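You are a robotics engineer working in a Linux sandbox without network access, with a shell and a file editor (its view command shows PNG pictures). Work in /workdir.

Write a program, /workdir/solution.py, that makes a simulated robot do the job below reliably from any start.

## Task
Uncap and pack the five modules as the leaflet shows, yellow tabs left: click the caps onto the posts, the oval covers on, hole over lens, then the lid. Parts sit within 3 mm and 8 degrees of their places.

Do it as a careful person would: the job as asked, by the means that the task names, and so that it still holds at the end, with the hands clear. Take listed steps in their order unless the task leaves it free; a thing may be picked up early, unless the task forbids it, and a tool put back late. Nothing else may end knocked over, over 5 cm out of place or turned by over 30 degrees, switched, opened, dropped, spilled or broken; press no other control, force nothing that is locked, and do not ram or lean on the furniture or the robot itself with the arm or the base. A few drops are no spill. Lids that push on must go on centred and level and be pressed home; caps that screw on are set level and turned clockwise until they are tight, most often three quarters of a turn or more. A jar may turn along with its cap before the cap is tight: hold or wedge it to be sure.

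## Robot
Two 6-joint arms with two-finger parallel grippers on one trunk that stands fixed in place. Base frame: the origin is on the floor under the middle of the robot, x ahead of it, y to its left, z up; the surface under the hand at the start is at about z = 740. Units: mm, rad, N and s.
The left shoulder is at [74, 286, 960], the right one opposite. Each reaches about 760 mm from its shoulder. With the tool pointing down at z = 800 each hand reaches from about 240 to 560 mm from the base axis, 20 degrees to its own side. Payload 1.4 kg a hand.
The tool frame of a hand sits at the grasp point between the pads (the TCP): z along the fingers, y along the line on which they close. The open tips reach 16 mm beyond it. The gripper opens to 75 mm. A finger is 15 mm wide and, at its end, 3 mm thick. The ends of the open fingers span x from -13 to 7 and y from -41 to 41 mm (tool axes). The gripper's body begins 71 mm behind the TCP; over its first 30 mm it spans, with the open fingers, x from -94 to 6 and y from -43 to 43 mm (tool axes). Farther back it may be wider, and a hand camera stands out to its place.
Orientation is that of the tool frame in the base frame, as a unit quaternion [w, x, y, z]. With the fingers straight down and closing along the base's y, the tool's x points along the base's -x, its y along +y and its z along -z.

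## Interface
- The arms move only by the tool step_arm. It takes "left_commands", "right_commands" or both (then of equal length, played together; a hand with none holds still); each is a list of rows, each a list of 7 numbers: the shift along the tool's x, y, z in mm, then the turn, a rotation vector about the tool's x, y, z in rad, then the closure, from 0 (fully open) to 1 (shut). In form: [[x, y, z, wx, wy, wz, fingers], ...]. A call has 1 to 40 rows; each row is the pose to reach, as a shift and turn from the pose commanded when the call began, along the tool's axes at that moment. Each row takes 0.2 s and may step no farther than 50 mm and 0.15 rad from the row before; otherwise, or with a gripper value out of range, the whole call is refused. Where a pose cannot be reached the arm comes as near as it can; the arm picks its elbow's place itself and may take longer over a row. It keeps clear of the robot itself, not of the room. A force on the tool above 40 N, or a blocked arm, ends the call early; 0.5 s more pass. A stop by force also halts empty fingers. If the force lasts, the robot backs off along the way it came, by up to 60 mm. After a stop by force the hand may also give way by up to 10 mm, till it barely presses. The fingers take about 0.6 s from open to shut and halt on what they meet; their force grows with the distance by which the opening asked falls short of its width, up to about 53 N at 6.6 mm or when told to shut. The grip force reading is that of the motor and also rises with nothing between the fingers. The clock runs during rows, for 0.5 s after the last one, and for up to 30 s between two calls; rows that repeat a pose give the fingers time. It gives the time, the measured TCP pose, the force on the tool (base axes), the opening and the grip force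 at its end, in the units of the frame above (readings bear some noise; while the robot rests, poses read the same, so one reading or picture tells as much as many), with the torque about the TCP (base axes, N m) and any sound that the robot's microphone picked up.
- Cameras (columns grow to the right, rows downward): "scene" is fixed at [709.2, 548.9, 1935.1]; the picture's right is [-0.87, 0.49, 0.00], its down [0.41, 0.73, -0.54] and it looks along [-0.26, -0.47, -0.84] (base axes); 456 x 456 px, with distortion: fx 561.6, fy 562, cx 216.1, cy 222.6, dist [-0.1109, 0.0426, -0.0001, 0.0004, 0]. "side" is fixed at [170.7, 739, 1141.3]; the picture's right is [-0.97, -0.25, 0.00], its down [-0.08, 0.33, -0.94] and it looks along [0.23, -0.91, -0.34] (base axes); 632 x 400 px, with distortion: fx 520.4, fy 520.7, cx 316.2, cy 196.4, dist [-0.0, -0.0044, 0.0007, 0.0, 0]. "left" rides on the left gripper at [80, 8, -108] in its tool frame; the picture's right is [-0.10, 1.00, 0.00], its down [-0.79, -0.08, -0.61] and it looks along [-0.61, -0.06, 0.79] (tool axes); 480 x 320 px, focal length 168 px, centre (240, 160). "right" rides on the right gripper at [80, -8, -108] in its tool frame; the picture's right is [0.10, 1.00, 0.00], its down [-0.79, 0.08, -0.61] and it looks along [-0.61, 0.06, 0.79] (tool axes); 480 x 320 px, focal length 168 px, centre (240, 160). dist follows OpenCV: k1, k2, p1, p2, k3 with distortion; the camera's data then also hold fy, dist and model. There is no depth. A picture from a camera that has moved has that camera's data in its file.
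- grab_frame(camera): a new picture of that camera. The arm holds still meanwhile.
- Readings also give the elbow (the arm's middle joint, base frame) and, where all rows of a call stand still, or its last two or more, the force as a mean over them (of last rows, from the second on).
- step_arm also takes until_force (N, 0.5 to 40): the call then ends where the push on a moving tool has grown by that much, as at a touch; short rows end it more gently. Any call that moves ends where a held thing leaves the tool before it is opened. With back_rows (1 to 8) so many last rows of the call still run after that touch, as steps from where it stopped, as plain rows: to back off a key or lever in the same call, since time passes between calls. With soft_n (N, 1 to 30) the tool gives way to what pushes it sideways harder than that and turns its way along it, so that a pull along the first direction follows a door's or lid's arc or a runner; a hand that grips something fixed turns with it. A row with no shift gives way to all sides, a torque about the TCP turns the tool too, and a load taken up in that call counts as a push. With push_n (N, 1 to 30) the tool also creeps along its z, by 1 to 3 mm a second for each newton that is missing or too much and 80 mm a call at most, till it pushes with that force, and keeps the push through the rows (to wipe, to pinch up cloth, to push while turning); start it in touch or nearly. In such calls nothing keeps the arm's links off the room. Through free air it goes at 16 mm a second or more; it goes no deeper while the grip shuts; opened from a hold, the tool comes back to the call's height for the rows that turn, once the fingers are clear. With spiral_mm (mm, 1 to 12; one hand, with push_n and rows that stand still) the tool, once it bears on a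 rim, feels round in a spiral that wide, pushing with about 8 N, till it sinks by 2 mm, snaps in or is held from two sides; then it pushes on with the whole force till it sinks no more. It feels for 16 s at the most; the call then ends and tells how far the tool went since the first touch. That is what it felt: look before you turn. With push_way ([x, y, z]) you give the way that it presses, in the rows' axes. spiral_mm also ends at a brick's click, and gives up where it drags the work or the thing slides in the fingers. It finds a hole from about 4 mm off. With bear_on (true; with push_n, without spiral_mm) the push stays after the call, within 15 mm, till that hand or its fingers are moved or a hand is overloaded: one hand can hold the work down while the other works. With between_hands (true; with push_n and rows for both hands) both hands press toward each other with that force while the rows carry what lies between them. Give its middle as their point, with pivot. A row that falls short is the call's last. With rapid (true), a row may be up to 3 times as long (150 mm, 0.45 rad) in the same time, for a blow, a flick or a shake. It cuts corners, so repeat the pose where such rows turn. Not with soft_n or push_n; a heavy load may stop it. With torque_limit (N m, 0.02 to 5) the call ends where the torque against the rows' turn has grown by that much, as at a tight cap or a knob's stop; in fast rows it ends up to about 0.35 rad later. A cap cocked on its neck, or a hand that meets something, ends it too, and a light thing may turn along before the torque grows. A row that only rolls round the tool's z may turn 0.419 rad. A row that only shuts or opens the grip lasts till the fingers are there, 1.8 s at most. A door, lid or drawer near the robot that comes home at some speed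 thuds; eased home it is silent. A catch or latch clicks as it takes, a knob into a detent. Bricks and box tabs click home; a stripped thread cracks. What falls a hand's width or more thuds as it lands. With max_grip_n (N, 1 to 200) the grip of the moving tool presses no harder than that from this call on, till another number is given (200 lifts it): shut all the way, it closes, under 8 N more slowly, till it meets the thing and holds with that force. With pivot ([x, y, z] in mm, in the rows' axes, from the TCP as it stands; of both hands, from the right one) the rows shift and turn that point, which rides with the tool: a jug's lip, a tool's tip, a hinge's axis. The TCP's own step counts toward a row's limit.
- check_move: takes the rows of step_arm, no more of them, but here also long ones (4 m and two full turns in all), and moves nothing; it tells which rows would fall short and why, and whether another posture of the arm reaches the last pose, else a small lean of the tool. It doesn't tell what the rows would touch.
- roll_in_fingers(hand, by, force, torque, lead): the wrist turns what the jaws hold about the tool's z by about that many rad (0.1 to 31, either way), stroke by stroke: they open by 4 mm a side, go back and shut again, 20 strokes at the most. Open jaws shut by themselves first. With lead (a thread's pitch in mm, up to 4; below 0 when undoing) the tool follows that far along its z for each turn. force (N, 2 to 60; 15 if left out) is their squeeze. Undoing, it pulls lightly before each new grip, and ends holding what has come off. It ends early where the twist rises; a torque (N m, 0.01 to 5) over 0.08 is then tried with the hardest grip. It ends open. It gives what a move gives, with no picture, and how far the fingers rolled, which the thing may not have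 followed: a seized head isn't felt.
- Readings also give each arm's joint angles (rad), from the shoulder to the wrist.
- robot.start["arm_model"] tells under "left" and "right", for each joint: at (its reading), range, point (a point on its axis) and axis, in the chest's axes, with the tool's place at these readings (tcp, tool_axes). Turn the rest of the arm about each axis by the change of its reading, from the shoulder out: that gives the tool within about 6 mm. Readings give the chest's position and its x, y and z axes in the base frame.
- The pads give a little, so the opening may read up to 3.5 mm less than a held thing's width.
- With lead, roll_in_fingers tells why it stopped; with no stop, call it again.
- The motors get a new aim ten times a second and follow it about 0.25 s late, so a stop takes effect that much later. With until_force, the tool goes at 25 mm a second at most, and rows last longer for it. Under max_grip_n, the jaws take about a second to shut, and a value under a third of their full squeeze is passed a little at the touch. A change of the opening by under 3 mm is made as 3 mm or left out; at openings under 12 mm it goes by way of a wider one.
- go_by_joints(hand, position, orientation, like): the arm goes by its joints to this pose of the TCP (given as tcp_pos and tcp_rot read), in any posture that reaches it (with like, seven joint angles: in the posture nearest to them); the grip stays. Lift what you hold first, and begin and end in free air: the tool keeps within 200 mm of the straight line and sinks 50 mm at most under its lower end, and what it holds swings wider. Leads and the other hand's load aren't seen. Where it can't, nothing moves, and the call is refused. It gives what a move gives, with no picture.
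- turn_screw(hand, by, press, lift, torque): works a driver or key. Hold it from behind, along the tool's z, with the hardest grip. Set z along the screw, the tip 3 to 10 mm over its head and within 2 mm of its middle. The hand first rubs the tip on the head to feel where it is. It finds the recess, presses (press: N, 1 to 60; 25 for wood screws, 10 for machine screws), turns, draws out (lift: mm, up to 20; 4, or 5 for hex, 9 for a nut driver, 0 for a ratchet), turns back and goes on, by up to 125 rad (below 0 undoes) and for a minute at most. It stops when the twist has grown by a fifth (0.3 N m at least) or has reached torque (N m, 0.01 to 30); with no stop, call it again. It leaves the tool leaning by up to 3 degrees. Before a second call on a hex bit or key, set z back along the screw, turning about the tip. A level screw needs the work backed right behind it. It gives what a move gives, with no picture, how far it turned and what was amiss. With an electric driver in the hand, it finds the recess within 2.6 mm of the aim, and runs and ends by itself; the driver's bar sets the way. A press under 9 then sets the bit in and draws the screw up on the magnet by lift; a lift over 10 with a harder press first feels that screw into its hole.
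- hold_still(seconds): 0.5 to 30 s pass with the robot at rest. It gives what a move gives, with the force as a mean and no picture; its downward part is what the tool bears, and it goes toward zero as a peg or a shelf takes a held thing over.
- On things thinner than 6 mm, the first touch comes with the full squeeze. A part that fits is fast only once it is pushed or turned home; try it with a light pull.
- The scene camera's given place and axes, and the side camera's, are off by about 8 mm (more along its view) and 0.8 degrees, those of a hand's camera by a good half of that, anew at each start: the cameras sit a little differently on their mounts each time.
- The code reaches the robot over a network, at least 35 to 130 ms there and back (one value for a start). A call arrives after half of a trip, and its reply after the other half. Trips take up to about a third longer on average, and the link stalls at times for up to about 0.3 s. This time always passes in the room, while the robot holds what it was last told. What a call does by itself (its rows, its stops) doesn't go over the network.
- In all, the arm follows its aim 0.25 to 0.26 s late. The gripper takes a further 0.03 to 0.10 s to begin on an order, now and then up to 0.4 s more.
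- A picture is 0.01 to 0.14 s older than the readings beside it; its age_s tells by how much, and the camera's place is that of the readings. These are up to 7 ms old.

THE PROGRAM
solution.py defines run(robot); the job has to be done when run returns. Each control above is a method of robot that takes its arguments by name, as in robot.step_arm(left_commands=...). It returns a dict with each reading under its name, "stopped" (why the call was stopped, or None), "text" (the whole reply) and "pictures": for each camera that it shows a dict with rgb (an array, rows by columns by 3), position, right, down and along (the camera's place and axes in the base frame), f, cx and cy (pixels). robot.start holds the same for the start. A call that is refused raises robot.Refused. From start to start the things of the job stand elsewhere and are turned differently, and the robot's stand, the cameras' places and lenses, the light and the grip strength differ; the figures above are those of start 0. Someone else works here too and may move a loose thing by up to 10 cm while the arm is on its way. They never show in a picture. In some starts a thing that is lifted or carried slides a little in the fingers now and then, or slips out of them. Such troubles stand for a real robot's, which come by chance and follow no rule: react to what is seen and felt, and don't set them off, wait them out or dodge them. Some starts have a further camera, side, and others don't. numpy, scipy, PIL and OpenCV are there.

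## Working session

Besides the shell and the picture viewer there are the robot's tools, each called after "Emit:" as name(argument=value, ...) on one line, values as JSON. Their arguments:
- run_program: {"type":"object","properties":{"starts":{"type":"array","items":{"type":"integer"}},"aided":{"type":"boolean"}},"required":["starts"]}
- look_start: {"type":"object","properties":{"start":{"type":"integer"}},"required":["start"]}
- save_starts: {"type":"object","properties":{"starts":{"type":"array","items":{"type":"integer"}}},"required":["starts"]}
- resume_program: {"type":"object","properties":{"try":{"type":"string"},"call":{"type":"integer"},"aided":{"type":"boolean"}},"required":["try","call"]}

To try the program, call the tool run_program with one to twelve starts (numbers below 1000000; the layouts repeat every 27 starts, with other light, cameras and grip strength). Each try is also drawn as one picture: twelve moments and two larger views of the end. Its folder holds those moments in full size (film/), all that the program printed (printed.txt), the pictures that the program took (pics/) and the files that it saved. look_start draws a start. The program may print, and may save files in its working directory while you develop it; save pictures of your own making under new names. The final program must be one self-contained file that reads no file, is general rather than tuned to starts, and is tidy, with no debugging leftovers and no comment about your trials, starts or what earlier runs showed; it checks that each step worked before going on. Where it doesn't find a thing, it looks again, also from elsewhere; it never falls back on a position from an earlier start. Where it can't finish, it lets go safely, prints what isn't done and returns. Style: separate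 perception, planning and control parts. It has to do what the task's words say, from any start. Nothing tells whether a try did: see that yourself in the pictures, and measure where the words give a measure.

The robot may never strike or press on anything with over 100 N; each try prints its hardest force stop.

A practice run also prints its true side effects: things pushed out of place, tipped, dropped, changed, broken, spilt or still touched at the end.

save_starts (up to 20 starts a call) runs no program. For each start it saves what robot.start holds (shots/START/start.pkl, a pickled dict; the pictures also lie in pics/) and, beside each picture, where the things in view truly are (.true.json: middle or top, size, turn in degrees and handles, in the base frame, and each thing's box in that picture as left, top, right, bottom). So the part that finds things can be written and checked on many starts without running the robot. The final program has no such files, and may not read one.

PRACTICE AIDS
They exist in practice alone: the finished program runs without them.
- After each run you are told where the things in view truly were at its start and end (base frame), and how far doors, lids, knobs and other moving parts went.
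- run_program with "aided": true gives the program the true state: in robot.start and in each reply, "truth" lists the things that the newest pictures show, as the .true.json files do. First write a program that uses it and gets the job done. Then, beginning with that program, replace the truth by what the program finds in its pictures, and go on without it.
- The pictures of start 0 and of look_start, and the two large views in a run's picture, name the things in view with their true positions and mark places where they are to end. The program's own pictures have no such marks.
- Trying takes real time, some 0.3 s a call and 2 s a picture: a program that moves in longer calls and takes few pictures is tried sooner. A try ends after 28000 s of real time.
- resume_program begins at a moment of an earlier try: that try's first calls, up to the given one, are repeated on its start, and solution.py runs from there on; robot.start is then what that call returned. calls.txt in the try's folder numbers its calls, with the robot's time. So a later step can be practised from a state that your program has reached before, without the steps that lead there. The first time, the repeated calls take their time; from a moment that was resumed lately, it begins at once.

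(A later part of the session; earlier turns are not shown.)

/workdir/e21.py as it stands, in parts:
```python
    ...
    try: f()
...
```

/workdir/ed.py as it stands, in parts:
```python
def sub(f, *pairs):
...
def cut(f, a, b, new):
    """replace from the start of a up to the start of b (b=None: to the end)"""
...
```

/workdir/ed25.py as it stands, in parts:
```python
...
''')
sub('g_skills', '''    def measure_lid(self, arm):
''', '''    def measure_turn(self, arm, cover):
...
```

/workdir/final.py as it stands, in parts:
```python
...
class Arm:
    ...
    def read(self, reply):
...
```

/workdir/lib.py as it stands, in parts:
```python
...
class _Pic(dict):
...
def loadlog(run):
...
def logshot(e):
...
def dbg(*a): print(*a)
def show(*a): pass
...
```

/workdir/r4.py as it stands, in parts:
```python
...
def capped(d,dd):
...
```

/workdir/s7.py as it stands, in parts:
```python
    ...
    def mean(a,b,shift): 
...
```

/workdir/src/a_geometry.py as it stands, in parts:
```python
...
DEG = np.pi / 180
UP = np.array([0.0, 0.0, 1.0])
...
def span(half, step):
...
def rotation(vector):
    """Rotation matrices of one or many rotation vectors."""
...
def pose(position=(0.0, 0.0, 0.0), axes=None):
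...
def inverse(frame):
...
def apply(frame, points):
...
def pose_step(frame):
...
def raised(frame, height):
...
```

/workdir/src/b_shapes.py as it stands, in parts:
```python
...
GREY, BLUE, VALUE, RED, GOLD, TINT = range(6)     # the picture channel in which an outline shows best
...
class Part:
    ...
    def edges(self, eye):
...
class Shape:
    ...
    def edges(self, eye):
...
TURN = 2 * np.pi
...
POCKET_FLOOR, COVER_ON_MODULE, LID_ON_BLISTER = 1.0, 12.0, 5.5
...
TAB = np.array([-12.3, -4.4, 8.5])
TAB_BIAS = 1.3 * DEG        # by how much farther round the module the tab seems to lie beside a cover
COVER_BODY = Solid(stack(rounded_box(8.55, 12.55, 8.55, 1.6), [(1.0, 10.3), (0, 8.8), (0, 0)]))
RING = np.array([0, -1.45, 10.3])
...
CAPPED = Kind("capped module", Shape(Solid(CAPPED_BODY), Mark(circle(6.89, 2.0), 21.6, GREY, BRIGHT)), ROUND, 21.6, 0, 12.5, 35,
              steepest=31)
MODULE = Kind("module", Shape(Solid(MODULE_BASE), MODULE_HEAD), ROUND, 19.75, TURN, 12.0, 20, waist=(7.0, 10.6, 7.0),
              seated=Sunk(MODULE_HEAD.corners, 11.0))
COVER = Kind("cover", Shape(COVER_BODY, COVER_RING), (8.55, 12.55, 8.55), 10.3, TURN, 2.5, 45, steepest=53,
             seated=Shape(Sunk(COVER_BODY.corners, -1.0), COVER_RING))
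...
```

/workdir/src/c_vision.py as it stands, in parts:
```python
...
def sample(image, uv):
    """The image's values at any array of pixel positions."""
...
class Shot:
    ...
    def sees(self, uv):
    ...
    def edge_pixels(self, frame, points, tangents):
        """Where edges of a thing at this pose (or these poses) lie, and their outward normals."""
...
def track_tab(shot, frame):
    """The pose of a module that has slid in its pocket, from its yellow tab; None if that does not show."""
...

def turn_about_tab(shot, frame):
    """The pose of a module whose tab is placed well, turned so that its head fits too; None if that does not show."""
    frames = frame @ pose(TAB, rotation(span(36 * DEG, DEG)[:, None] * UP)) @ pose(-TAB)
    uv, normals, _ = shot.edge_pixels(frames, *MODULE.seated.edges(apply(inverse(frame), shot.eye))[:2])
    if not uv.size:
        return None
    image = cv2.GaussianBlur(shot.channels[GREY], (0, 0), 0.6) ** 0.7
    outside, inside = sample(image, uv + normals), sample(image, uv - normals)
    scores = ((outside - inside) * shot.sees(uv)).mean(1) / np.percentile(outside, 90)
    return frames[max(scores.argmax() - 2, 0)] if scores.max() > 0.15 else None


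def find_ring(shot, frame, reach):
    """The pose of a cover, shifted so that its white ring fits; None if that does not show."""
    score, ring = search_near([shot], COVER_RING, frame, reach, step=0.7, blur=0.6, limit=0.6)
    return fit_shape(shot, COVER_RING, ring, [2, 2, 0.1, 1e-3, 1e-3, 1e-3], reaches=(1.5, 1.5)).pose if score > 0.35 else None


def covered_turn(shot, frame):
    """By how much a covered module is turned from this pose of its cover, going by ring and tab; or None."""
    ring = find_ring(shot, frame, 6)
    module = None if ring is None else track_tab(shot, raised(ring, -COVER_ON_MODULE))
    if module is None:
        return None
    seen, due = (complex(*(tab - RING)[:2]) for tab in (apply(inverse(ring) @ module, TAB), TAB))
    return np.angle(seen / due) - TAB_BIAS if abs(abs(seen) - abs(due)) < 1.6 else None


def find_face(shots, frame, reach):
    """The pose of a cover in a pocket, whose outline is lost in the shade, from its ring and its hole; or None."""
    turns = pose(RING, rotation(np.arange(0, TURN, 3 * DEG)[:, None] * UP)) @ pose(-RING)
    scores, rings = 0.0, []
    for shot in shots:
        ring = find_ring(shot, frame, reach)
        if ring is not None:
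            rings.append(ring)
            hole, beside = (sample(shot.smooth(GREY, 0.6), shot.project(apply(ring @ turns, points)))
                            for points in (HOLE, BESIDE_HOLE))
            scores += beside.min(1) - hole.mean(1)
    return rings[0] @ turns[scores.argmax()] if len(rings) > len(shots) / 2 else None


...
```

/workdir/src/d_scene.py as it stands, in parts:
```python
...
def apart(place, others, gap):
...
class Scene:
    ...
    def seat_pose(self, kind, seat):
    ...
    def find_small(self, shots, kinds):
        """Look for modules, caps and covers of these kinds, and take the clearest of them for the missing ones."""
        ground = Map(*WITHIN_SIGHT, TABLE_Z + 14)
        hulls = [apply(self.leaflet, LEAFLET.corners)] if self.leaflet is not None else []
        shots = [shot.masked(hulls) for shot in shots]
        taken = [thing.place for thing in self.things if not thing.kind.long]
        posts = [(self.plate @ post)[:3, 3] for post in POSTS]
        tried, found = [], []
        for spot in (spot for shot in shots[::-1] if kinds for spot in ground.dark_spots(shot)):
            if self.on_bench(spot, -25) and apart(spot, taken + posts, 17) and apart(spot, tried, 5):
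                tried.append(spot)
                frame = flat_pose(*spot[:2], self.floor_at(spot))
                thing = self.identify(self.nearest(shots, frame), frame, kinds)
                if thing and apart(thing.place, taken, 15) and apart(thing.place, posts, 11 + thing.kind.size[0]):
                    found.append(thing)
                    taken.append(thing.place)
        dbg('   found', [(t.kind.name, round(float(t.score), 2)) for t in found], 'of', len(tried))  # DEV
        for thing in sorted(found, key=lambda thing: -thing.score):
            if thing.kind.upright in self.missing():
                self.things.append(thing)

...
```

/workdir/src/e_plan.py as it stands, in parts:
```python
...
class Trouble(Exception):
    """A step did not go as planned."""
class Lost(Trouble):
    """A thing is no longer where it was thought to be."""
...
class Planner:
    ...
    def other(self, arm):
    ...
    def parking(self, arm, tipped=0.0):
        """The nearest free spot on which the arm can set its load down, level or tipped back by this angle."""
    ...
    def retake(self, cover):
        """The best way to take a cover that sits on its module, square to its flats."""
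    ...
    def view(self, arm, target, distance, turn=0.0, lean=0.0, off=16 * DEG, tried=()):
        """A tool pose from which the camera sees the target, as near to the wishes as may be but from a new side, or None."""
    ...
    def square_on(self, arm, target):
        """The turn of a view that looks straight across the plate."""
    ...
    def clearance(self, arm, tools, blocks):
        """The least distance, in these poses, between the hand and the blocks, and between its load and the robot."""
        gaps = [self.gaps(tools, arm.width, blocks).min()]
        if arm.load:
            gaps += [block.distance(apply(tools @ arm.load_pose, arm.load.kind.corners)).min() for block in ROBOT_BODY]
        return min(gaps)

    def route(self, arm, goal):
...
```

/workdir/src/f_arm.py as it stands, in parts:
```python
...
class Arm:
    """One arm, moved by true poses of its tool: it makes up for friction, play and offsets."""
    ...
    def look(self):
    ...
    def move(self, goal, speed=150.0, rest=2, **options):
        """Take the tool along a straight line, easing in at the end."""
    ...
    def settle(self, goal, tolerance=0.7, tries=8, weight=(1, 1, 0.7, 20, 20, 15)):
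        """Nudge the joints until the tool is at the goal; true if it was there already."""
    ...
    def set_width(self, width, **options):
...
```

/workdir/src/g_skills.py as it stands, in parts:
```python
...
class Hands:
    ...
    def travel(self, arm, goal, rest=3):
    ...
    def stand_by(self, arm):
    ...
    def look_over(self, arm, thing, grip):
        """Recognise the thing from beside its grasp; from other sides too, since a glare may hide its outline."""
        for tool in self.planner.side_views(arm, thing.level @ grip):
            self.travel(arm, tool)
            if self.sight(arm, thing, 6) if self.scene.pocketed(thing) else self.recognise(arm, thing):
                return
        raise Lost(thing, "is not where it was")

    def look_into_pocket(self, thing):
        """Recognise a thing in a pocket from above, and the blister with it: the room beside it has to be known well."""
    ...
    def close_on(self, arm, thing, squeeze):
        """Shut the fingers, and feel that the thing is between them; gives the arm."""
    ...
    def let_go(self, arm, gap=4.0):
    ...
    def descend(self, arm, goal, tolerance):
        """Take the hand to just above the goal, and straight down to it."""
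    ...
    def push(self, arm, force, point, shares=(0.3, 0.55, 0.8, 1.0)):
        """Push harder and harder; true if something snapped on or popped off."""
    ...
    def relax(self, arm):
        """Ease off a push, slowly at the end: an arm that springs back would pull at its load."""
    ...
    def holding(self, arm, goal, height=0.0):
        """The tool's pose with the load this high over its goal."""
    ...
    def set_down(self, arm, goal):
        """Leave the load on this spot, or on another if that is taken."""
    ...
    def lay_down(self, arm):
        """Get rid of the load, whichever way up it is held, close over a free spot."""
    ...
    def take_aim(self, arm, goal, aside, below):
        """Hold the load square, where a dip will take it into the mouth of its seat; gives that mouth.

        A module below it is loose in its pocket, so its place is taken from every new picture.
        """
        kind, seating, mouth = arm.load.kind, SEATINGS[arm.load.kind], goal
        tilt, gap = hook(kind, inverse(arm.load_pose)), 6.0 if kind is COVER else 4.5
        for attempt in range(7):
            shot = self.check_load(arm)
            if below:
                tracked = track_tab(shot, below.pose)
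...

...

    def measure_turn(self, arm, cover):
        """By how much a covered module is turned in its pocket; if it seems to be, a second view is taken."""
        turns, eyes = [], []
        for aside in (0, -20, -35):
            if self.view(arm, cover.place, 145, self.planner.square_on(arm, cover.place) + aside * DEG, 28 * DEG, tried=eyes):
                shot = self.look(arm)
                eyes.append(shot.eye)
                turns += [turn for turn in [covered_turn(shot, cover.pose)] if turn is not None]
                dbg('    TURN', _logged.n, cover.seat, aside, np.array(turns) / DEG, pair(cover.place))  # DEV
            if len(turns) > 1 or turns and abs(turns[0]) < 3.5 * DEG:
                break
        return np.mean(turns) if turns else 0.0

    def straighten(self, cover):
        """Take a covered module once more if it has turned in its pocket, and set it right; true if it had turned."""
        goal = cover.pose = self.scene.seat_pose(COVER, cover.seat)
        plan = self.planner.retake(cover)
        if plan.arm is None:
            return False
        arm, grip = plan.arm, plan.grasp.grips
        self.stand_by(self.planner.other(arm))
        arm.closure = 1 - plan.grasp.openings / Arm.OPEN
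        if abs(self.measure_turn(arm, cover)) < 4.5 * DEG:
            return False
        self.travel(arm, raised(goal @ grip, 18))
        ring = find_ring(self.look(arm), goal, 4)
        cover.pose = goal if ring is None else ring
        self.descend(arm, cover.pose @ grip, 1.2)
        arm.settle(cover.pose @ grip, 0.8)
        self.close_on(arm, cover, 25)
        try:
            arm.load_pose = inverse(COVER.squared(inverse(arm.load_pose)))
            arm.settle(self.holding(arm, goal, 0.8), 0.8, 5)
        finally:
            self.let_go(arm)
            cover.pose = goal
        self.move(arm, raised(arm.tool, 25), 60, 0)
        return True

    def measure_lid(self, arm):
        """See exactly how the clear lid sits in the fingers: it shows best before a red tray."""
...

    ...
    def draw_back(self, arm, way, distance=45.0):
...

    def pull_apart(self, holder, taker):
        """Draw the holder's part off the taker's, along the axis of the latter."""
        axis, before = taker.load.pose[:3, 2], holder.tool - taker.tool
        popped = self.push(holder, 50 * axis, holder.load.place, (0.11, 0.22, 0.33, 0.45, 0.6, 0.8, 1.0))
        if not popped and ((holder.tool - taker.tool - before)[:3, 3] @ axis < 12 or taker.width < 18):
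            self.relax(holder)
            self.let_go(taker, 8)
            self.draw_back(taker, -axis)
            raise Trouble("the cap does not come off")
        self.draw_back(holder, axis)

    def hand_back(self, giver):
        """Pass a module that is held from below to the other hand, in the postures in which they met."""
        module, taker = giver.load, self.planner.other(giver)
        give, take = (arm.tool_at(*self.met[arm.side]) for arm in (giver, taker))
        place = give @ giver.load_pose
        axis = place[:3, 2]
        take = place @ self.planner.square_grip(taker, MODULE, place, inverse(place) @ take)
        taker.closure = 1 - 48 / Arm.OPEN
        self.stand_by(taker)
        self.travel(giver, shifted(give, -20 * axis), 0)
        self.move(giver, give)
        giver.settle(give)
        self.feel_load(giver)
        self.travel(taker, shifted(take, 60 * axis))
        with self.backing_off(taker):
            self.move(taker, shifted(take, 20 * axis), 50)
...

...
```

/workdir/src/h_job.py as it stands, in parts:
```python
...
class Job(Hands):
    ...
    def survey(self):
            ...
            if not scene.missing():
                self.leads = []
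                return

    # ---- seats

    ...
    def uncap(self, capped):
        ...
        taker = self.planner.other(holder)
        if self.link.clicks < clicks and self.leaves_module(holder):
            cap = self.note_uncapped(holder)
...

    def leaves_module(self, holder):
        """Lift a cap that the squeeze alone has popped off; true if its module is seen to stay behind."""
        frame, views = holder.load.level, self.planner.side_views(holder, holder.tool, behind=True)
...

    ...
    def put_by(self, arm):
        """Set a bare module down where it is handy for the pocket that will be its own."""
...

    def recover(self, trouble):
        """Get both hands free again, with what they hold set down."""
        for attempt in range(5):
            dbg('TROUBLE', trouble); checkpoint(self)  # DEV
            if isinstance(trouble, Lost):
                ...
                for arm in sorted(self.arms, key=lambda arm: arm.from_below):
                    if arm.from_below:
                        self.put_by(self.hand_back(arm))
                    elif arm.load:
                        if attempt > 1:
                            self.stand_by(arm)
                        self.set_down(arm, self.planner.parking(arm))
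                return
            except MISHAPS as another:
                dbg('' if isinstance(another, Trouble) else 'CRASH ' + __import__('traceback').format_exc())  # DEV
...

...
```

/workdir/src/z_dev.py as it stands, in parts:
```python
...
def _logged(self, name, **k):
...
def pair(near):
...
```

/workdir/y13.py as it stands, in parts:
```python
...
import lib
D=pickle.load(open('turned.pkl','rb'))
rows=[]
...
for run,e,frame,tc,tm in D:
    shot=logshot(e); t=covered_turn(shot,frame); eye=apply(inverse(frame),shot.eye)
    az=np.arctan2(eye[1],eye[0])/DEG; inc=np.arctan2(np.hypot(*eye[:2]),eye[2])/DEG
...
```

```bash
cd /workdir; sed -i "s/^    shot=logshot(e); t=covered_turn/    e['reply']['pictures']={s:lib._Pic(p) for s,p in e['reply']['pictures'].items()}\n    shot=logshot(e); t=covered_turn/" y13.py; python y13.py
```

```text
2069 1069 l az -139 inc 50 d 146 | true -5 -6 | tab -6.9 hole -16 outl -4
2069 1073 l az -136 inc 51 d 142 | true 8 6 | tab 3.7 hole 3 outl 12
2069 1071 l az -135 inc 67 d 146 | true -5 -6 | tab -0.2 hole -10 outl -4
2069 1099 l az -132 inc 51 d 144 | true 0 1 | tab 0.2 hole -11 outl 4
2069 1075 l az -132 inc 66 d 145 | true 8 6 | tab 3.8 hole 3 outl 9
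2052 1252 l az -131 inc 56 d 147 | true 6 5 | tab 3.8 hole -3 outl 11
2069 1079 l az -128 inc 60 d 144 | true -7 -6 | tab -6.9 hole -14 outl -7
2069 1077 l az -128 inc 60 d 143 | true -7 -6 | tab -8.0 hole -14 outl -6
2074 1241 l az -126 inc 56 d 146 | true -4 -7 | tab -8.0 hole -9 outl -2
2069 1101 l az -125 inc 61 d 145 | true -1 -2 | tab -4.8 hole -7 outl -1
2069 1103 l az -124 inc 61 d 145 | true -1 -2 | tab -2.8 hole -8 outl 0
2065 1159 l az -124 inc 57 d 146 | true -8 -10 | tab -11.6 hole -11 outl -6
2065 1188 l az -124 inc 56 d 146 | true -9 -11 | tab -11.0 hole -14 outl -7
2065 1175 l az -123 inc 56 d 143 | true -10 -12 | tab -6.9 hole -10 outl -9
2065 1220 l az -121 inc 62 d 147 | true 7 5 | tab 8.0 hole 1 outl 8
2065 1233 l az -121 inc 61 d 146 | true 7 5 | tab 4.6 hole -2 outl 6
2065 1206 l az -121 inc 61 d 146 | true 8 6 | tab 4.2 hole 1 outl 10
2052 1250 l az -120 inc 44 d 145 | true 6 5 | tab 4.5 hole 2 outl 5
2069 1107 l az -120 inc 61 d 145 | true 8 8 | tab 9.6 hole 1 outl 11
2074 1257 l az -119 inc 61 d 145 | true 6 4 | tab 5.4 hole 2 outl 7
2074 1253 l az -116 inc 45 d 145 | true 1 1 | tab 0.6 hole -4 outl 1
2065 1231 l az -115 inc 45 d 144 | true 7 5 | tab 6.2 hole 5 outl 9
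2065 1218 l az -114 inc 46 d 146 | true 7 5 | tab 8.1 hole 5 outl 8
2065 1204 l az -114 inc 45 d 145 | true 8 6 | tab 5.8 hole 5 outl 9
2065 1246 l az -114 inc 61 d 146 | true -4 -5 | tab -6.7 hole -10 outl -4
2074 1239 l az -113 inc 43 d 145 | true -4 -7 | tab -8.0 hole -6 outl -5
2074 1255 l az -113 inc 45 d 145 | true 6 4 | tab 4.9 hole 2 outl 9
2065 1186 l az -112 inc 43 d 145 | true -9 -11 | tab -10.7 hole -9 outl -9
2074 1275 l az -112 inc 45 d 145 | true 0 -2 | tab -1.1 hole 0 outl 0
2074 1251 l az -112 inc 42 d 144 | true 2 0 | tab 0.8 hole 3 outl 2
2065 1173 l az -112 inc 43 d 142 | true -10 -12 | tab -11.2 hole -8 outl -10
2065 1157 l az -112 inc 44 d 145 | true -8 -10 | tab -10.5 hole -10 outl -8
2069 1132 l az -111 inc 58 d 145 | true 7 7 | tab 5.4 hole -4 outl 7
2065 1242 l az -111 inc 45 d 143 | true 0 -1 | tab -0.4 hole 0 outl 0
2069 1118 l az -110 inc 52 d 144 | true 8 8 | tab 6.7 hole 1 outl 8
2065 1244 l az -109 inc 45 d 145 | true -4 -5 | tab -3.6 hole -8 outl -5
2069 1134 l az -108 inc 43 d 146 | true 7 7 | tab 4.7 hole 4 outl 8
2069 1105 l az -108 inc 43 d 145 | true 8 8 | tab 6.6 hole 5 outl 9
2065 1254 l az -107 inc 45 d 146 | true 1 1 | tab 1.5 hole -2 outl -1
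2069 1120 l az -106 inc 38 d 145 | true 8 8 | tab 7.4 hole 9 outl 9
2053 1715 r az -92 inc 33 d 143 | true -8 -9 | tab nan hole -6 outl -8
2074 1198 r az -88 inc 32 d 144 | true 6 6 | tab nan hole 7 outl 5
2053 1717 r az -84 inc 63 d 145 | true -8 -9 | tab -8.8 hole -11 outl -7
2053 1736 r az -84 inc 30 d 143 | true 8 9 | tab nan hole 8 outl 8
2074 1233 r az -81 inc 29 d 143 | true -2 -3 | tab nan hole -2 outl -1
2074 1217 r az -80 inc 28 d 143 | true -7 -9 | tab nan hole -7 outl -5
2074 1200 r az -78 inc 60 d 146 | true 6 6 | tab 7.8 hole 0 outl 4
2053 1753 r az -77 inc 45 d 144 | true 3 4 | tab 3.5 hole 1 outl 3
2053 1734 r az -77 inc 45 d 143 | true 8 9 | tab 8.7 hole 10 outl 9
2053 1732 r az -77 inc 46 d 144 | true -1 -2 | tab -2.3 hole -2 outl 0
2053 1713 r az -77 inc 47 d 146 | true -8 -9 | tab -8.5 hole -12 outl -6
2053 1738 r az -75 inc 65 d 143 | true 8 9 | tab 6.7 hole 3 outl 8
2053 1755 r az -73 inc 46 d 144 | true 2 3 | tab 2.4 hole -2 outl 4
2074 1213 r az -73 inc 45 d 145 | true 1 0 | tab 0.9 hole 1 outl 2
2074 1196 r az -72 inc 45 d 144 | true 6 6 | tab 7.0 hole 7 outl 9
2053 1759 r az -72 inc 31 d 143 | true 7 9 | tab 9.0 hole 8 outl 8
2065 1153 r az -72 inc 42 d 142 | true 7 5 | tab 3.6 hole 9 outl 8
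2065 1138 r az -72 inc 48 d 145 | true 7 5 | tab 6.1 hole 8 outl 9
2052 1209 r az -71 inc 66 d 146 | true 6 6 | tab 6.8 hole 0 outl 6
2052 1226 r az -71 inc 66 d 144 | true 6 6 | tab 5.1 hole 5 outl 7
2052 1238 r az -71 inc 67 d 146 | true 6 6 | tab 4.3 hole 4 outl 6
2052 1224 r az -71 inc 66 d 144 | true 6 6 | tab 5.3 hole -1 outl 7
2052 1211 r az -71 inc 66 d 146 | true 6 6 | tab 4.4 hole 4 outl 7
2074 1215 r az -70 inc 44 d 144 | true -7 -9 | tab -7.6 hole -5 outl -8
2053 1775 r az -69 inc 45 d 143 | true -1 0 | tab -0.1 hole -1 outl 1
2053 1757 r az -69 inc 47 d 143 | true 7 9 | tab 7.4 hole 2 outl 9
2074 1231 r az -69 inc 45 d 145 | true -2 -3 | tab -4.2 hole 0 outl -2
2074 1219 r az -67 inc 60 d 145 | true -7 -9 | tab -6.3 hole -1 outl -11
2052 1240 r az -66 inc 65 d 144 | true -1 -1 | tab -0.3 hole 4 outl 0
2074 1235 r az -66 inc 65 d 145 | true -2 -3 | tab -0.3 hole -4 outl -4
2053 1777 r az -66 inc 45 d 144 | true -7 -5 | tab -3.1 hole -5 outl -6
2065 1140 r az -65 inc 64 d 143 | true 7 5 | tab 6.4 hole 5 outl 4
2052 1242 r az -61 inc 67 d 146 | true -7 -8 | tab -3.3 hole -1 outl -6
2052 1244 r az -61 inc 66 d 146 | true -7 -8 | tab -1.6 hole -1 outl -7
2065 1151 r az -61 inc 56 d 143 | true 7 5 | tab 4.4 hole 6 outl 6
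2052 1246 r az -57 inc 66 d 146 | true -8 -9 | tab -2.6 hole -3 outl -17
```

```bash
cd /workdir; cat src/z_dev.py; sed -n '/    def settle/,/^$/p' src/f_arm.py; cat final.sh mk.sh; grep -n "pose(RING\|pose(TAB" src/*; sed -n '/^class Scene/,/    def seat_pose/p' src/d_scene.py | head -40
```

```text
import pickle, time
np.set_printoptions(precision=2, suppress=True, linewidth=170)
import collections as _c
LOG = _c.deque(maxlen=1); _log = open('log.pks', 'wb'); _fits = open('fits.pks', 'wb')
def _packed(e):
    r = e['reply']
    if not r.get('pictures'): return e
    return {**e, 'reply': {**r, 'pictures': {k: {**p, 'rgb': cv2.imencode('.png', p['rgb'], [cv2.IMWRITE_PNG_COMPRESSION, 1])[1].tobytes()} for k, p in r['pictures'].items()}}}
_out = open('dev.txt', 'w')
def dbg(*a): print(*a, file=_out, flush=True)
_call = Link.call
def _logged(self, name, **k):
    r = _call(self, name, **k); _logged.n += 1
    LOG.append(dict(n=_logged.n, name=name, args=k, reply=r, arms={a.side: dict(tool=a.tool, mount=a.mount, q=a.q.copy(), aim=a.aim_q.copy(), width=a.width) for a in self.arms}, plate=self.arms[0].calibration.plate() if self.arms else None))
    pickle.dump(_packed(LOG[-1]), _log)
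    extra = [l for l in r['text'].split('\n') if not l.startswith(('left_', 'right_', 'chest', 'time_s', 'taken', 'left joints', 'right joints', 'truth'))]
    if extra or r['stopped']: dbg('   #', _logged.n, name, r['stopped'], extra)
    return r
_logged.n = 0
Link.call = _logged
_TRUE = {'blister': 'blister strip', 'cap': 'round transport', 'capped module': 'sample', 'module': 'sample', 'cover': 'oval', 'overturned cover': 'oval', 'lid': 'blister lid'}
def show(hands, label, thing, arm=None):
    T = [t for t in LOG[-1]['reply'].get('truth', []) if t['name'].startswith(_TRUE.get(thing.kind.upright.name, '?'))]
    if arm: hands.carry_along()
    text = ''
    if T:
        mid = apply(thing.pose @ thing.kind.rest, [0, 0, {'blister': 6, 'lid': 9.75, 'cap': 5.4, 'cover': 5.15}.get(thing.kind.upright.name, 10)])
        t = min(T, key=lambda t: np.linalg.norm(mid - t['centre']))
        text = 'err %s yaw %.1f' % ((mid - t['centre']).round(1), wrap(yaw_of(thing.pose) - t.get('yaw', 0) * DEG, thing.kind.period or 1e-9) / DEG)
    dbg('   ', _logged.n, label, thing.kind.name, thing.place.round(1), 'yaw %.0f' % (yaw_of(thing.pose) / DEG), text, 'front %.2f' % thing.front if thing.kind in (MODULE, COVER) else '')
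def _kind(name, k=0): return [p for v in (CAP, CAPPED, MODULE, COVER, BLISTER, LID) for p in v.postures if p.name == name][k]
Kind.__reduce__ = lambda self: (_kind, (self.name, [p for p in self.postures if p.name == self.name].index(self)))
def checkpoint(job, **v):
    link = job.link; robot, link.robot = link.robot, None
    pickle.dump((job, v), open('ck%d.pkl' % _logged.n, 'wb')); link.robot = robot; dbg('checkpoint', _logged.n, 'cpu %.0f' % time.process_time())
def restore(robot, run, n):
    import glob
    job, v = pickle.load(open(glob.glob(f'/workdir/runs/{run}*/ck{n}.pkl')[0], 'rb'))
    job.link.robot = robot; _logged.n = n
    return job
import sys as _sys, types as _types
_m = _types.ModuleType('sol'); _sys.modules['sol'] = _m
for _k, _v in list(globals().items()):
    if isinstance(_v, type) and _v.__module__ == __name__: _v.__module__ = 'sol'; setattr(_m, _k, _v)
_kind.__module__ = 'sol'; _m._kind = _kind
_fit = fit_shape
def fit_shape(shot, shape, start, spread, expected=None, *a, **k):
    f = _fit(shot, shape, start, spread, expected, *a, **k)
    if _sys._getframe(1).f_code.co_name not in ('identify', 'find_mount'):
        pickle.dump(dict(n=_logged.n, camera=shot.camera, hidden=np.packbits(shot.hidden), shape=shape, start=start, spread=spread, expected=expected, pose=f.pose, share=f.share, matched=f.matched, by=_sys._getframe(1).f_code.co_name), _fits)
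    return f
def save_log():
    _log.flush(); _fits.flush()
def load_ck(robot, run, n):
    job, v = pickle.load(open(f'/workdir/runs/{run}/ck{n}.pkl', 'rb'))
    job.link.robot = robot; _logged.n = n; job.__dict__.setdefault('disturbed', False)
    return job, v
def pair(near):
    T = LOG[-1]['reply'].get('truth', [])
    c, m = (min((t for t in T if t['name'].startswith(name)), key=lambda t: np.linalg.norm(t['centre'] - near), default=None) for name in ('oval', 'sample'))
    return '?' if not c or not m else 'true %s yaw %d %d tilt %s %s mod %s' % (np.subtract(c['centre'], m['centre']).astype(int), c['yaw'], m['yaw'], c['tilt'], m['tilt'], np.array(m['centre'], int))
def tilt_of(frame):
    return np.arccos(np.clip(frame[2, 2], -1, 1))
    def settle(self, goal, tolerance=0.7, tries=8, weight=(1, 1, 0.7, 20, 20, 15)):
        """Nudge the joints until the tool is at the goal; true if it was there already."""
        subsets, weight = grid(*[[0, 1]] * 6)[1:], np.array(weight)
        for attempt in range(tries):
            error = weight * pose_error(goal, self.tool)
            if np.linalg.norm(error) < tolerance * (1.25 if attempt == 0 else 1):
                return attempt == 0
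            columns = (weight[:, None] * self.chain.jacobian(self.q)[1]) * subsets[:, None, :]
            changes = damped_solution(columns, error)
            left = ((columns @ changes[..., None])[..., 0] - error) ** 2
            jitter = (columns * self.SCATTER * 0.6) ** 2
            stopped = self.chain.margin(self.q + changes) < min(self.chain.margin(self.q), 0)
            self.nudge(changes[(left.sum(1) + jitter.sum((1, 2)) + 1e6 * stopped).argmin()])
        return False

#!/bin/bash
cat src/[a-y]_*.py | grep -v '# DEV$' > ${1:-final.py}
#!/bin/bash
cat src/[a-y]_*.py src/z_dev.py "$@" > solution.py
src/c_vision.py:376:    frames = frame @ pose(TAB, rotation(span(36 * DEG, DEG)[:, None] * UP)) @ pose(-TAB)
src/c_vision.py:404:    turns = pose(RING, rotation(np.arange(0, TURN, 3 * DEG)[:, None] * UP)) @ pose(-RING)
class Scene:
    """The fixtures and the things on the bench."""

    def __init__(self):
        self.plate, self.leaflet, self.things, self.trays = None, None, [], []
        self.strangers = []     # the room taken by what has turned up where nothing was known to be

    def missing(self):
        """The kinds of which not all have been found."""
        count = collections.Counter(thing.kind.upright for thing in self.things)
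        caps, modules = 5 - count[CAPPED] - count[CAP], 5 - count[CAPPED] - count[MODULE]
        wanted = {BLISTER: 1 - count[BLISTER], LID: 1 - count[LID], CAPPED: min(caps, modules), CAP: caps, MODULE: modules,
                  COVER: 5 - count[COVER]}
        return [kind for kind, number in wanted.items() if number > 0]

    def lookalikes(self, kind):
        """What a thing that was taken for this kind may be after a mishap."""
        family = (MODULE,) if all(self.seated(CAP, seat) for seat in range(5)) else (CAPPED, MODULE, CAP)
        return [posture for member in (family if kind.upright in family else [kind]) for posture in member.postures]

    def strays(self):
        """The loose small things that lie on the plate or in the blister, where they are in the way."""
        return [thing for thing in self.loose(*SMALL_KINDS) if self.blister_under(thing.place)
                or self.floors()[-1].distance(np.r_[thing.place[:2], TABLE_Z + 1]) < 0]

    def forget(self, *things):
        self.things = [thing for thing in self.things if thing not in things]

    def loose(self, *kinds):
        return [thing for thing in self.things if thing.kind.upright in kinds and thing.seat is None]

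    def seated(self, kind, seat=0):
        return next((thing for thing in self.things if thing.kind is kind and thing.seat == seat), None)

    def seat_pose(self, kind, seat):
```

```bash
cd /workdir; cat > y14.py <<'E'
from lib import *
L={e['n']:e for e in loadlog('069_start2060')}
for n in range(558,570):
    e=L[n]; r=e['reply']; A=e['arms']
    print(n,e['name'],r.get('heard'),'sep %.1f'%np.linalg.norm((A['left']['tool']-A['right']['tool'])[:3,3]),A['left']['width'],A['right']['width'],np.linalg.norm(r['left_force']).round(),np.linalg.norm(r['right_force']).round())
E
python y14.py; sed -n '/    def set_width/,/^$/p' src/f_arm.py; grep -n "^def \|^class " src/a_geometry.py | tr '\n' ' '; sed -n '/^class Lost/,/^$/p' src/*.py; sed -n '/^def apart/,/^$/p' src/*.py
```

```text
    def set_width(self, width, **options):
        self.closure = float(np.clip(1 - width / self.OPEN, 0, 1))
        return self.send([self.aim_q] * 2, **options)
25:def grid(*ranges): 30:def span(half, step): 35:def skew(v): 42:def rotation(vector): 50:def rotation_vector(matrix): 54:def pose(position=(0.0, 0.0, 0.0), axes=None): 62:def flat_pose(x, y, z, yaw=0.0): 66:def inverse(frame): 71:def apply(frame, points): 76:def step_pose(step): 82:def pose_step(frame): 86:def shifted(frame, shift): 92:def raised(frame, height): 96:def between(a, b, share): 103:def yaw_of(frame): 107:def wrap(angle, period=2 * np.pi): 111:def nearest_rotation(matrix): 116:def tool_axes(yaw=0.0, lean=0.0): 121:def pose_error(goal, frame): 127:def damped_solution(columns, error): 133:class Chain: class Lost(Trouble):
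    """A thing is no longer where it was thought to be."""

def apart(place, others, gap):
    return all(np.hypot(*(place - other)[:2]) > gap for other in others)
Traceback (most recent call last):
  File "/workdir/y14.py", line 5, in <module>
    print(n,e['name'],r.get('heard'),'sep %.1f'%np.linalg.norm((A['left']['tool']-A['right']['tool'])[:3,3]),A['left']['width'],A['right']['width'],np.linalg.norm(r['left_force']).round(),np.linalg.norm(r['right_force']).round())
                                                                                                                                                                   ~^^^^^^^^^^^^^^
KeyError: 'left_force'
```

```bash
cd /workdir; sed -i "s/np.linalg.norm(r\['left_force'\])/np.linalg.norm(r.get('left_force',0))/; s/np.linalg.norm(r\['right_force'\])/np.linalg.norm(r.get('right_force',0))/" y14.py; python y14.py; grep -n "^CAPPED = \|^CAPPED," -A3 src/b_shapes.py src/d_scene.py | head; sed -n '/^class Lost/,/^class Link/p' src/f_arm.py src/e_plan.py src/d_scene.py | head -12
```

```text
558 grab_frame None sep 47.3 24.1 44.6 0.0 0.0
559 step_arm None sep 30.6 24.1 44.6 3.0 4.0
560 step_arm None sep 30.0 24.1 44.6 3.0 3.0
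561 step_arm None sep 30.1 24.1 44.6 3.0 3.0
562 step_arm None sep 29.7 24.1 44.6 3.0 3.0
563 step_arm None sep 29.7 24.1 23.8 3.0 2.0
564 step_arm None sep 30.3 24.1 23.8 3.0 1.0
565 step_arm pop sep 31.4 24.1 23.8 5.0 2.0
566 step_arm None sep 37.2 24.1 23.8 16.0 14.0
567 step_arm None sep 195.7 23.8 0.0 1.0 1.0
568 go_by_joints None sep 195.7 23.8 0.0 1.0 1.0
569 go_by_joints None sep 195.7 23.8 0.0 1.0 1.0
src/b_shapes.py:326:CAPPED = Kind("capped module", Shape(Solid(CAPPED_BODY), Mark(circle(6.89, 2.0), 21.6, GREY, BRIGHT)), ROUND, 21.6, 0, 12.5, 35,
src/b_shapes.py-327-              steepest=31)
src/b_shapes.py-328-MODULE = Kind("module", Shape(Solid(MODULE_BASE), MODULE_HEAD), ROUND, 19.75, TURN, 12.0, 20, waist=(7.0, 10.6, 7.0),
src/b_shapes.py-329-              seated=Sunk(MODULE_HEAD.corners, 11.0))
class Lost(Trouble):
    """A thing is no longer where it was thought to be."""

    def __init__(self, thing, how):
        super().__init__(f"the {thing.kind.name} {how}")
        self.thing = thing


MISHAPS = (Trouble, ArithmeticError, AttributeError, LookupError, TypeError, ValueError, cv2.error)


def hand_points(tools, width):
```

```bash
cd /workdir; cp -r src src_bak15; cat > ed26.py <<'E'
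from ed import *
sub('a_geometry', 'def between(a, b, share):', '''def swivel(point, angles):
    """The steps that turn a pose about the upright through one of its points."""
    return pose(point, rotation(np.asarray(angles)[..., None] * UP)) @ pose(-point)


def between(a, b, share):''')
cut('c_vision', 'def turn_about_tab', 'def find_ring', '''def outline_scores(shot, shape, frames):
    """How clearly the outline of a dark shape shows in each of these poses, which are turned but little from each other."""
    uv, normals, _ = shot.edge_pixels(frames, *shape.edges(apply(inverse(frames[len(frames) // 2]), shot.eye))[:2])
    if not uv.size:
        return np.zeros(len(frames))
    image = cv2.GaussianBlur(shot.channels[GREY], (0, 0), 0.6) ** 0.7
    outside, inside = sample(image, uv + normals), sample(image, uv - normals)
    return ((outside - inside) * shot.sees(uv)).mean(1) / np.percentile(outside, 90)


def turn_about_tab(shot, frame):
    """The pose of a module whose tab is placed well, turned so that its head fits too; None if that does not show."""
    frames = frame @ swivel(TAB, span(36 * DEG, DEG))
    scores = outline_scores(shot, MODULE.seated, frames)
    return frames[max(scores.argmax() - 2, 0)] if scores.max() > 0.15 else None


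''')
cut('c_vision', 'def covered_turn', 'def find_face', '''def covered_turns(shot, frame):
    """By how much a covered module is turned from this pose of its cover: as its outline tells, and as its tab does."""
    ring, angles = find_ring(shot, frame, 6), span(18 * DEG, DEG)
    if ring is None:
        return []
    scores, module = outline_scores(shot, COVER_BODY, ring @ swivel(RING, angles)), track_tab(shot, raised(ring, -COVER_ON_MODULE))
    turns = [angles[scores.argmax()] - OUTLINE_BIAS] if scores.max() > 0.1 else []
    if module is not None:
        seen, due = (complex(*(tab - RING)[:2]) for tab in (apply(inverse(ring) @ module, TAB), TAB))
        turns += [np.angle(seen / due) - TAB_BIAS] if abs(abs(seen) - abs(due)) < 1.6 else []
    return turns


''')
sub('c_vision', 'pose(RING, rotation(np.arange(0, TURN, 3 * DEG)[:, None] * UP)) @ pose(-RING)', 'swivel(RING, np.arange(0, TURN, 3 * DEG))')
sub('b_shapes', 'TAB_BIAS = 1.3 * DEG        # by how much farther round the module the tab seems to lie beside a cover',
    'TAB_BIAS, OUTLINE_BIAS = 1.3 * DEG, 0.8 * DEG       # by how much too far round a covered module\'s tab and outline seem to lie')
cut('g_skills', '    def measure_turn', '    def measure_lid', '''    def measure_turn(self, arm, cover):
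        """By how much a covered module is turned in its pocket; if it seems to be, a second view is taken."""
        turns, eyes = [], []
        for aside in (0, -20, -35):
            if self.view(arm, cover.place, 145, self.planner.square_on(arm, cover.place) + aside * DEG, 28 * DEG, tried=eyes):
                shot = self.look(arm)
                eyes.append(shot.eye)
                turns += covered_turns(shot, cover.pose)
                dbg('    TURN', _logged.n, cover.seat, aside, np.array(turns) / DEG, pair(cover.place))  # DEV
            if len(turns) > 2 or len(turns) == 2 and np.abs(turns).max() < 4 * DEG:
                break
        return np.median(turns) if turns else 0.0

    def straighten(self, cover):
        """Take a covered module once more if it has turned in its pocket, and set it right; true if it had turned."""
        goal = cover.pose = self.scene.seat_pose(COVER, cover.seat)
        plan = self.planner.retake(cover)
        if plan.arm is None:
            return False
        arm, grip, weight = plan.arm, plan.grasp.grips, (1, 1, 0.7, 20, 20, 30)
        self.stand_by(self.planner.other(arm))
        arm.closure = 1 - plan.grasp.openings / Arm.OPEN
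        turn = self.measure_turn(arm, cover)
        if abs(turn) < 4.5 * DEG:
            return False
        turned = goal @ swivel(RING, turn)
        self.travel(arm, raised(turned @ grip, 18))
        ring = find_ring(self.look(arm), turned, 4)
        cover.pose = turned if ring is None else ring
        try:
            self.descend(arm, cover.pose @ grip, 1.2)
            arm.settle(cover.pose @ grip, 0.8, 6, weight)
            self.close_on(arm, cover, 25)
            self.move(arm, self.holding(arm, goal, 0.8), 10)
            arm.settle(self.holding(arm, goal, 0.8), 0.8, 5, weight)
            dbg('    TURNED', turn / DEG, pose_step(inverse(goal) @ arm.tool @ arm.load_pose) / [1, 1, 1, DEG, DEG, DEG])  # DEV
        finally:
            if arm.load:
                self.let_go(arm)
            cover.pose = goal
        self.move(arm, raised(arm.tool, 25), 60, 0)
        return True

''')
cut('g_skills', '    def pull_apart', '    def hand_back', '''    def pull_apart(self, holder, taker):
        """Draw the holder's part off the taker's, along the axis of the latter."""
        axis, start, before = taker.load.pose[:3, 2], holder.tool, holder.tool - taker.tool

        def parted():
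            return (holder.tool - taker.tool - before)[:3, 3] @ axis

        popped = self.push(holder, 50 * axis, holder.load.place, (0.11, 0.22, 0.33, 0.45, 0.6, 0.8, 1.0))
        if popped or parted() > 12 and taker.width > 18:
            self.draw_back(holder, axis)
            dbg('    parted %.1f' % parted())  # DEV
            if parted() < 20:       # a hard squeeze may keep the module caught in its loose cap
                self.move(holder, start, 30)
                holder.set_width(0, max_grip_n=10)
                self.draw_back(holder, axis)
                holder.set_width(0, max_grip_n=CAPPED.squeeze)
                dbg('    TROUBLE jammed, parted %.1f' % parted())  # DEV
            if parted() >= 20:
                return
            self.move(holder, start, 30)
        self.relax(holder)
        self.let_go(taker, 8)
        self.draw_back(taker, -axis)
        raise Trouble("the cap does not come off")

''')
sub('g_skills', '''        raise Lost(thing, "is not where it was")

    def look_into''', '''        self.scene.mirages.append(thing.place)
        raise Lost(thing, "is not where it was")

    def look_into''')
sub('d_scene', '''where nothing was known to be
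''', '''where nothing was known to be
        self.mirages = []       # the places at which a close look did not show what seemed to be there
''', '''        tried, found = [], []
''', '''        tried, found = [], []
        taken += [place for k, place in enumerate(self.mirages) if not apart(place, self.mirages[:k], 6)]
''')
sub('h_job', '''                self.leads = []
                return
''', '''                self.leads = []
                return
        scene.mirages = []
''',
'if self.link.clicks < clicks and self.leaves_module(holder):', 'if (self.link.clicks < clicks or capped.failures) and self.leaves_module(holder):',
'''"""Lift a cap that the squeeze alone has popped off; true if''', '''"""Lift a cap that may have come loose already; true if''',
'for attempt in range(5):\n            dbg(', 'for attempt in range(7):\n            dbg(',
'''                    if arm.from_below:
                        self.put_by(self.hand_back(arm))
                    elif arm.load:
                        if attempt > 1:
                            self.stand_by(arm)
                        self.set_down(arm, self.planner.parking(arm))
                return
''', '''                    if arm.load:
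                        self.unload(arm, attempt)
                return
''',
'''    def recover(self, trouble):''', '''    def unload(self, arm, failures):
        """Set down what a hand holds; the more often that has failed, the less is asked of the way in which it is done."""
        thing = arm.load
        if failures > 1:
            self.stand_by(arm)
        if failures > 3:
            self.lay_down(arm)
            raise Lost(thing, "had to be laid down as it was held")
        if arm.from_below:
            return self.put_by(self.hand_back(arm))
        self.set_down(arm, self.planner.parking(arm))

    def recover(self, trouble):''')
E
python ed26.py && ./mk.sh e21.py && sed -n '/    def from_below/,/^$/p' src/f_arm.py; cat > y15.py <<'E'
from lib import *
import lib
D=pickle.load(open('turned.pkl','rb'))
E=[]
for run,e,frame,tc,tm in D:
    e['reply']['pictures']={s:lib._Pic(p) for s,p in e['reply']['pictures'].items()}
    shot=logshot(e); t=np.array(covered_turns(shot,frame))/DEG
    ring=find_ring(shot,frame,6); sc=outline_scores(shot,COVER_BODY,ring@swivel(RING,span(18*DEG,DEG)))
    E.append((np.mean(t)-(tc+tm)/2,len(t),sc.max(),sc.max()-sc.min()))
E=np.array(E); print(np.nanmean(E[:,0]),np.nanstd(E[:,0]),np.sort(np.abs(E[:,0]))[-8:],np.bincount(E[:,1].astype(int)),np.percentile(E[:,2],[0,10,50]),np.percentile(E[:,3],[0,10,50]))
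E
python y15.py; grep -n "^UP\|^DEG" src/a_geometry.py
```

```text
    def from_below(self):
        return self.load is not None and self.load_pose[2, 2] > 0 and self.load.kind is MODULE

-0.006389887649656246 1.1276334412167248 [1.8  1.81 1.88 2.2  2.46 2.63 2.81 2.99] [ 0  5 71] [0.22 0.26 0.3 ] [0.1  0.12 0.19]
20:DEG = np.pi / 180
21:UP = np.array([0.0, 0.0, 1.0])
```

```bash
cd /workdir; ./final.sh; python unused.py; ./mk.sh e31.py; python -c "import ast;ast.parse(open('solution.py').read())"; awk 'length>135' final.py | head; df -h . | tail -1
```

```text
unused def run
unused local eye in outline
undefined set()
/dev/vda        252G   41G   41G  51% /
```

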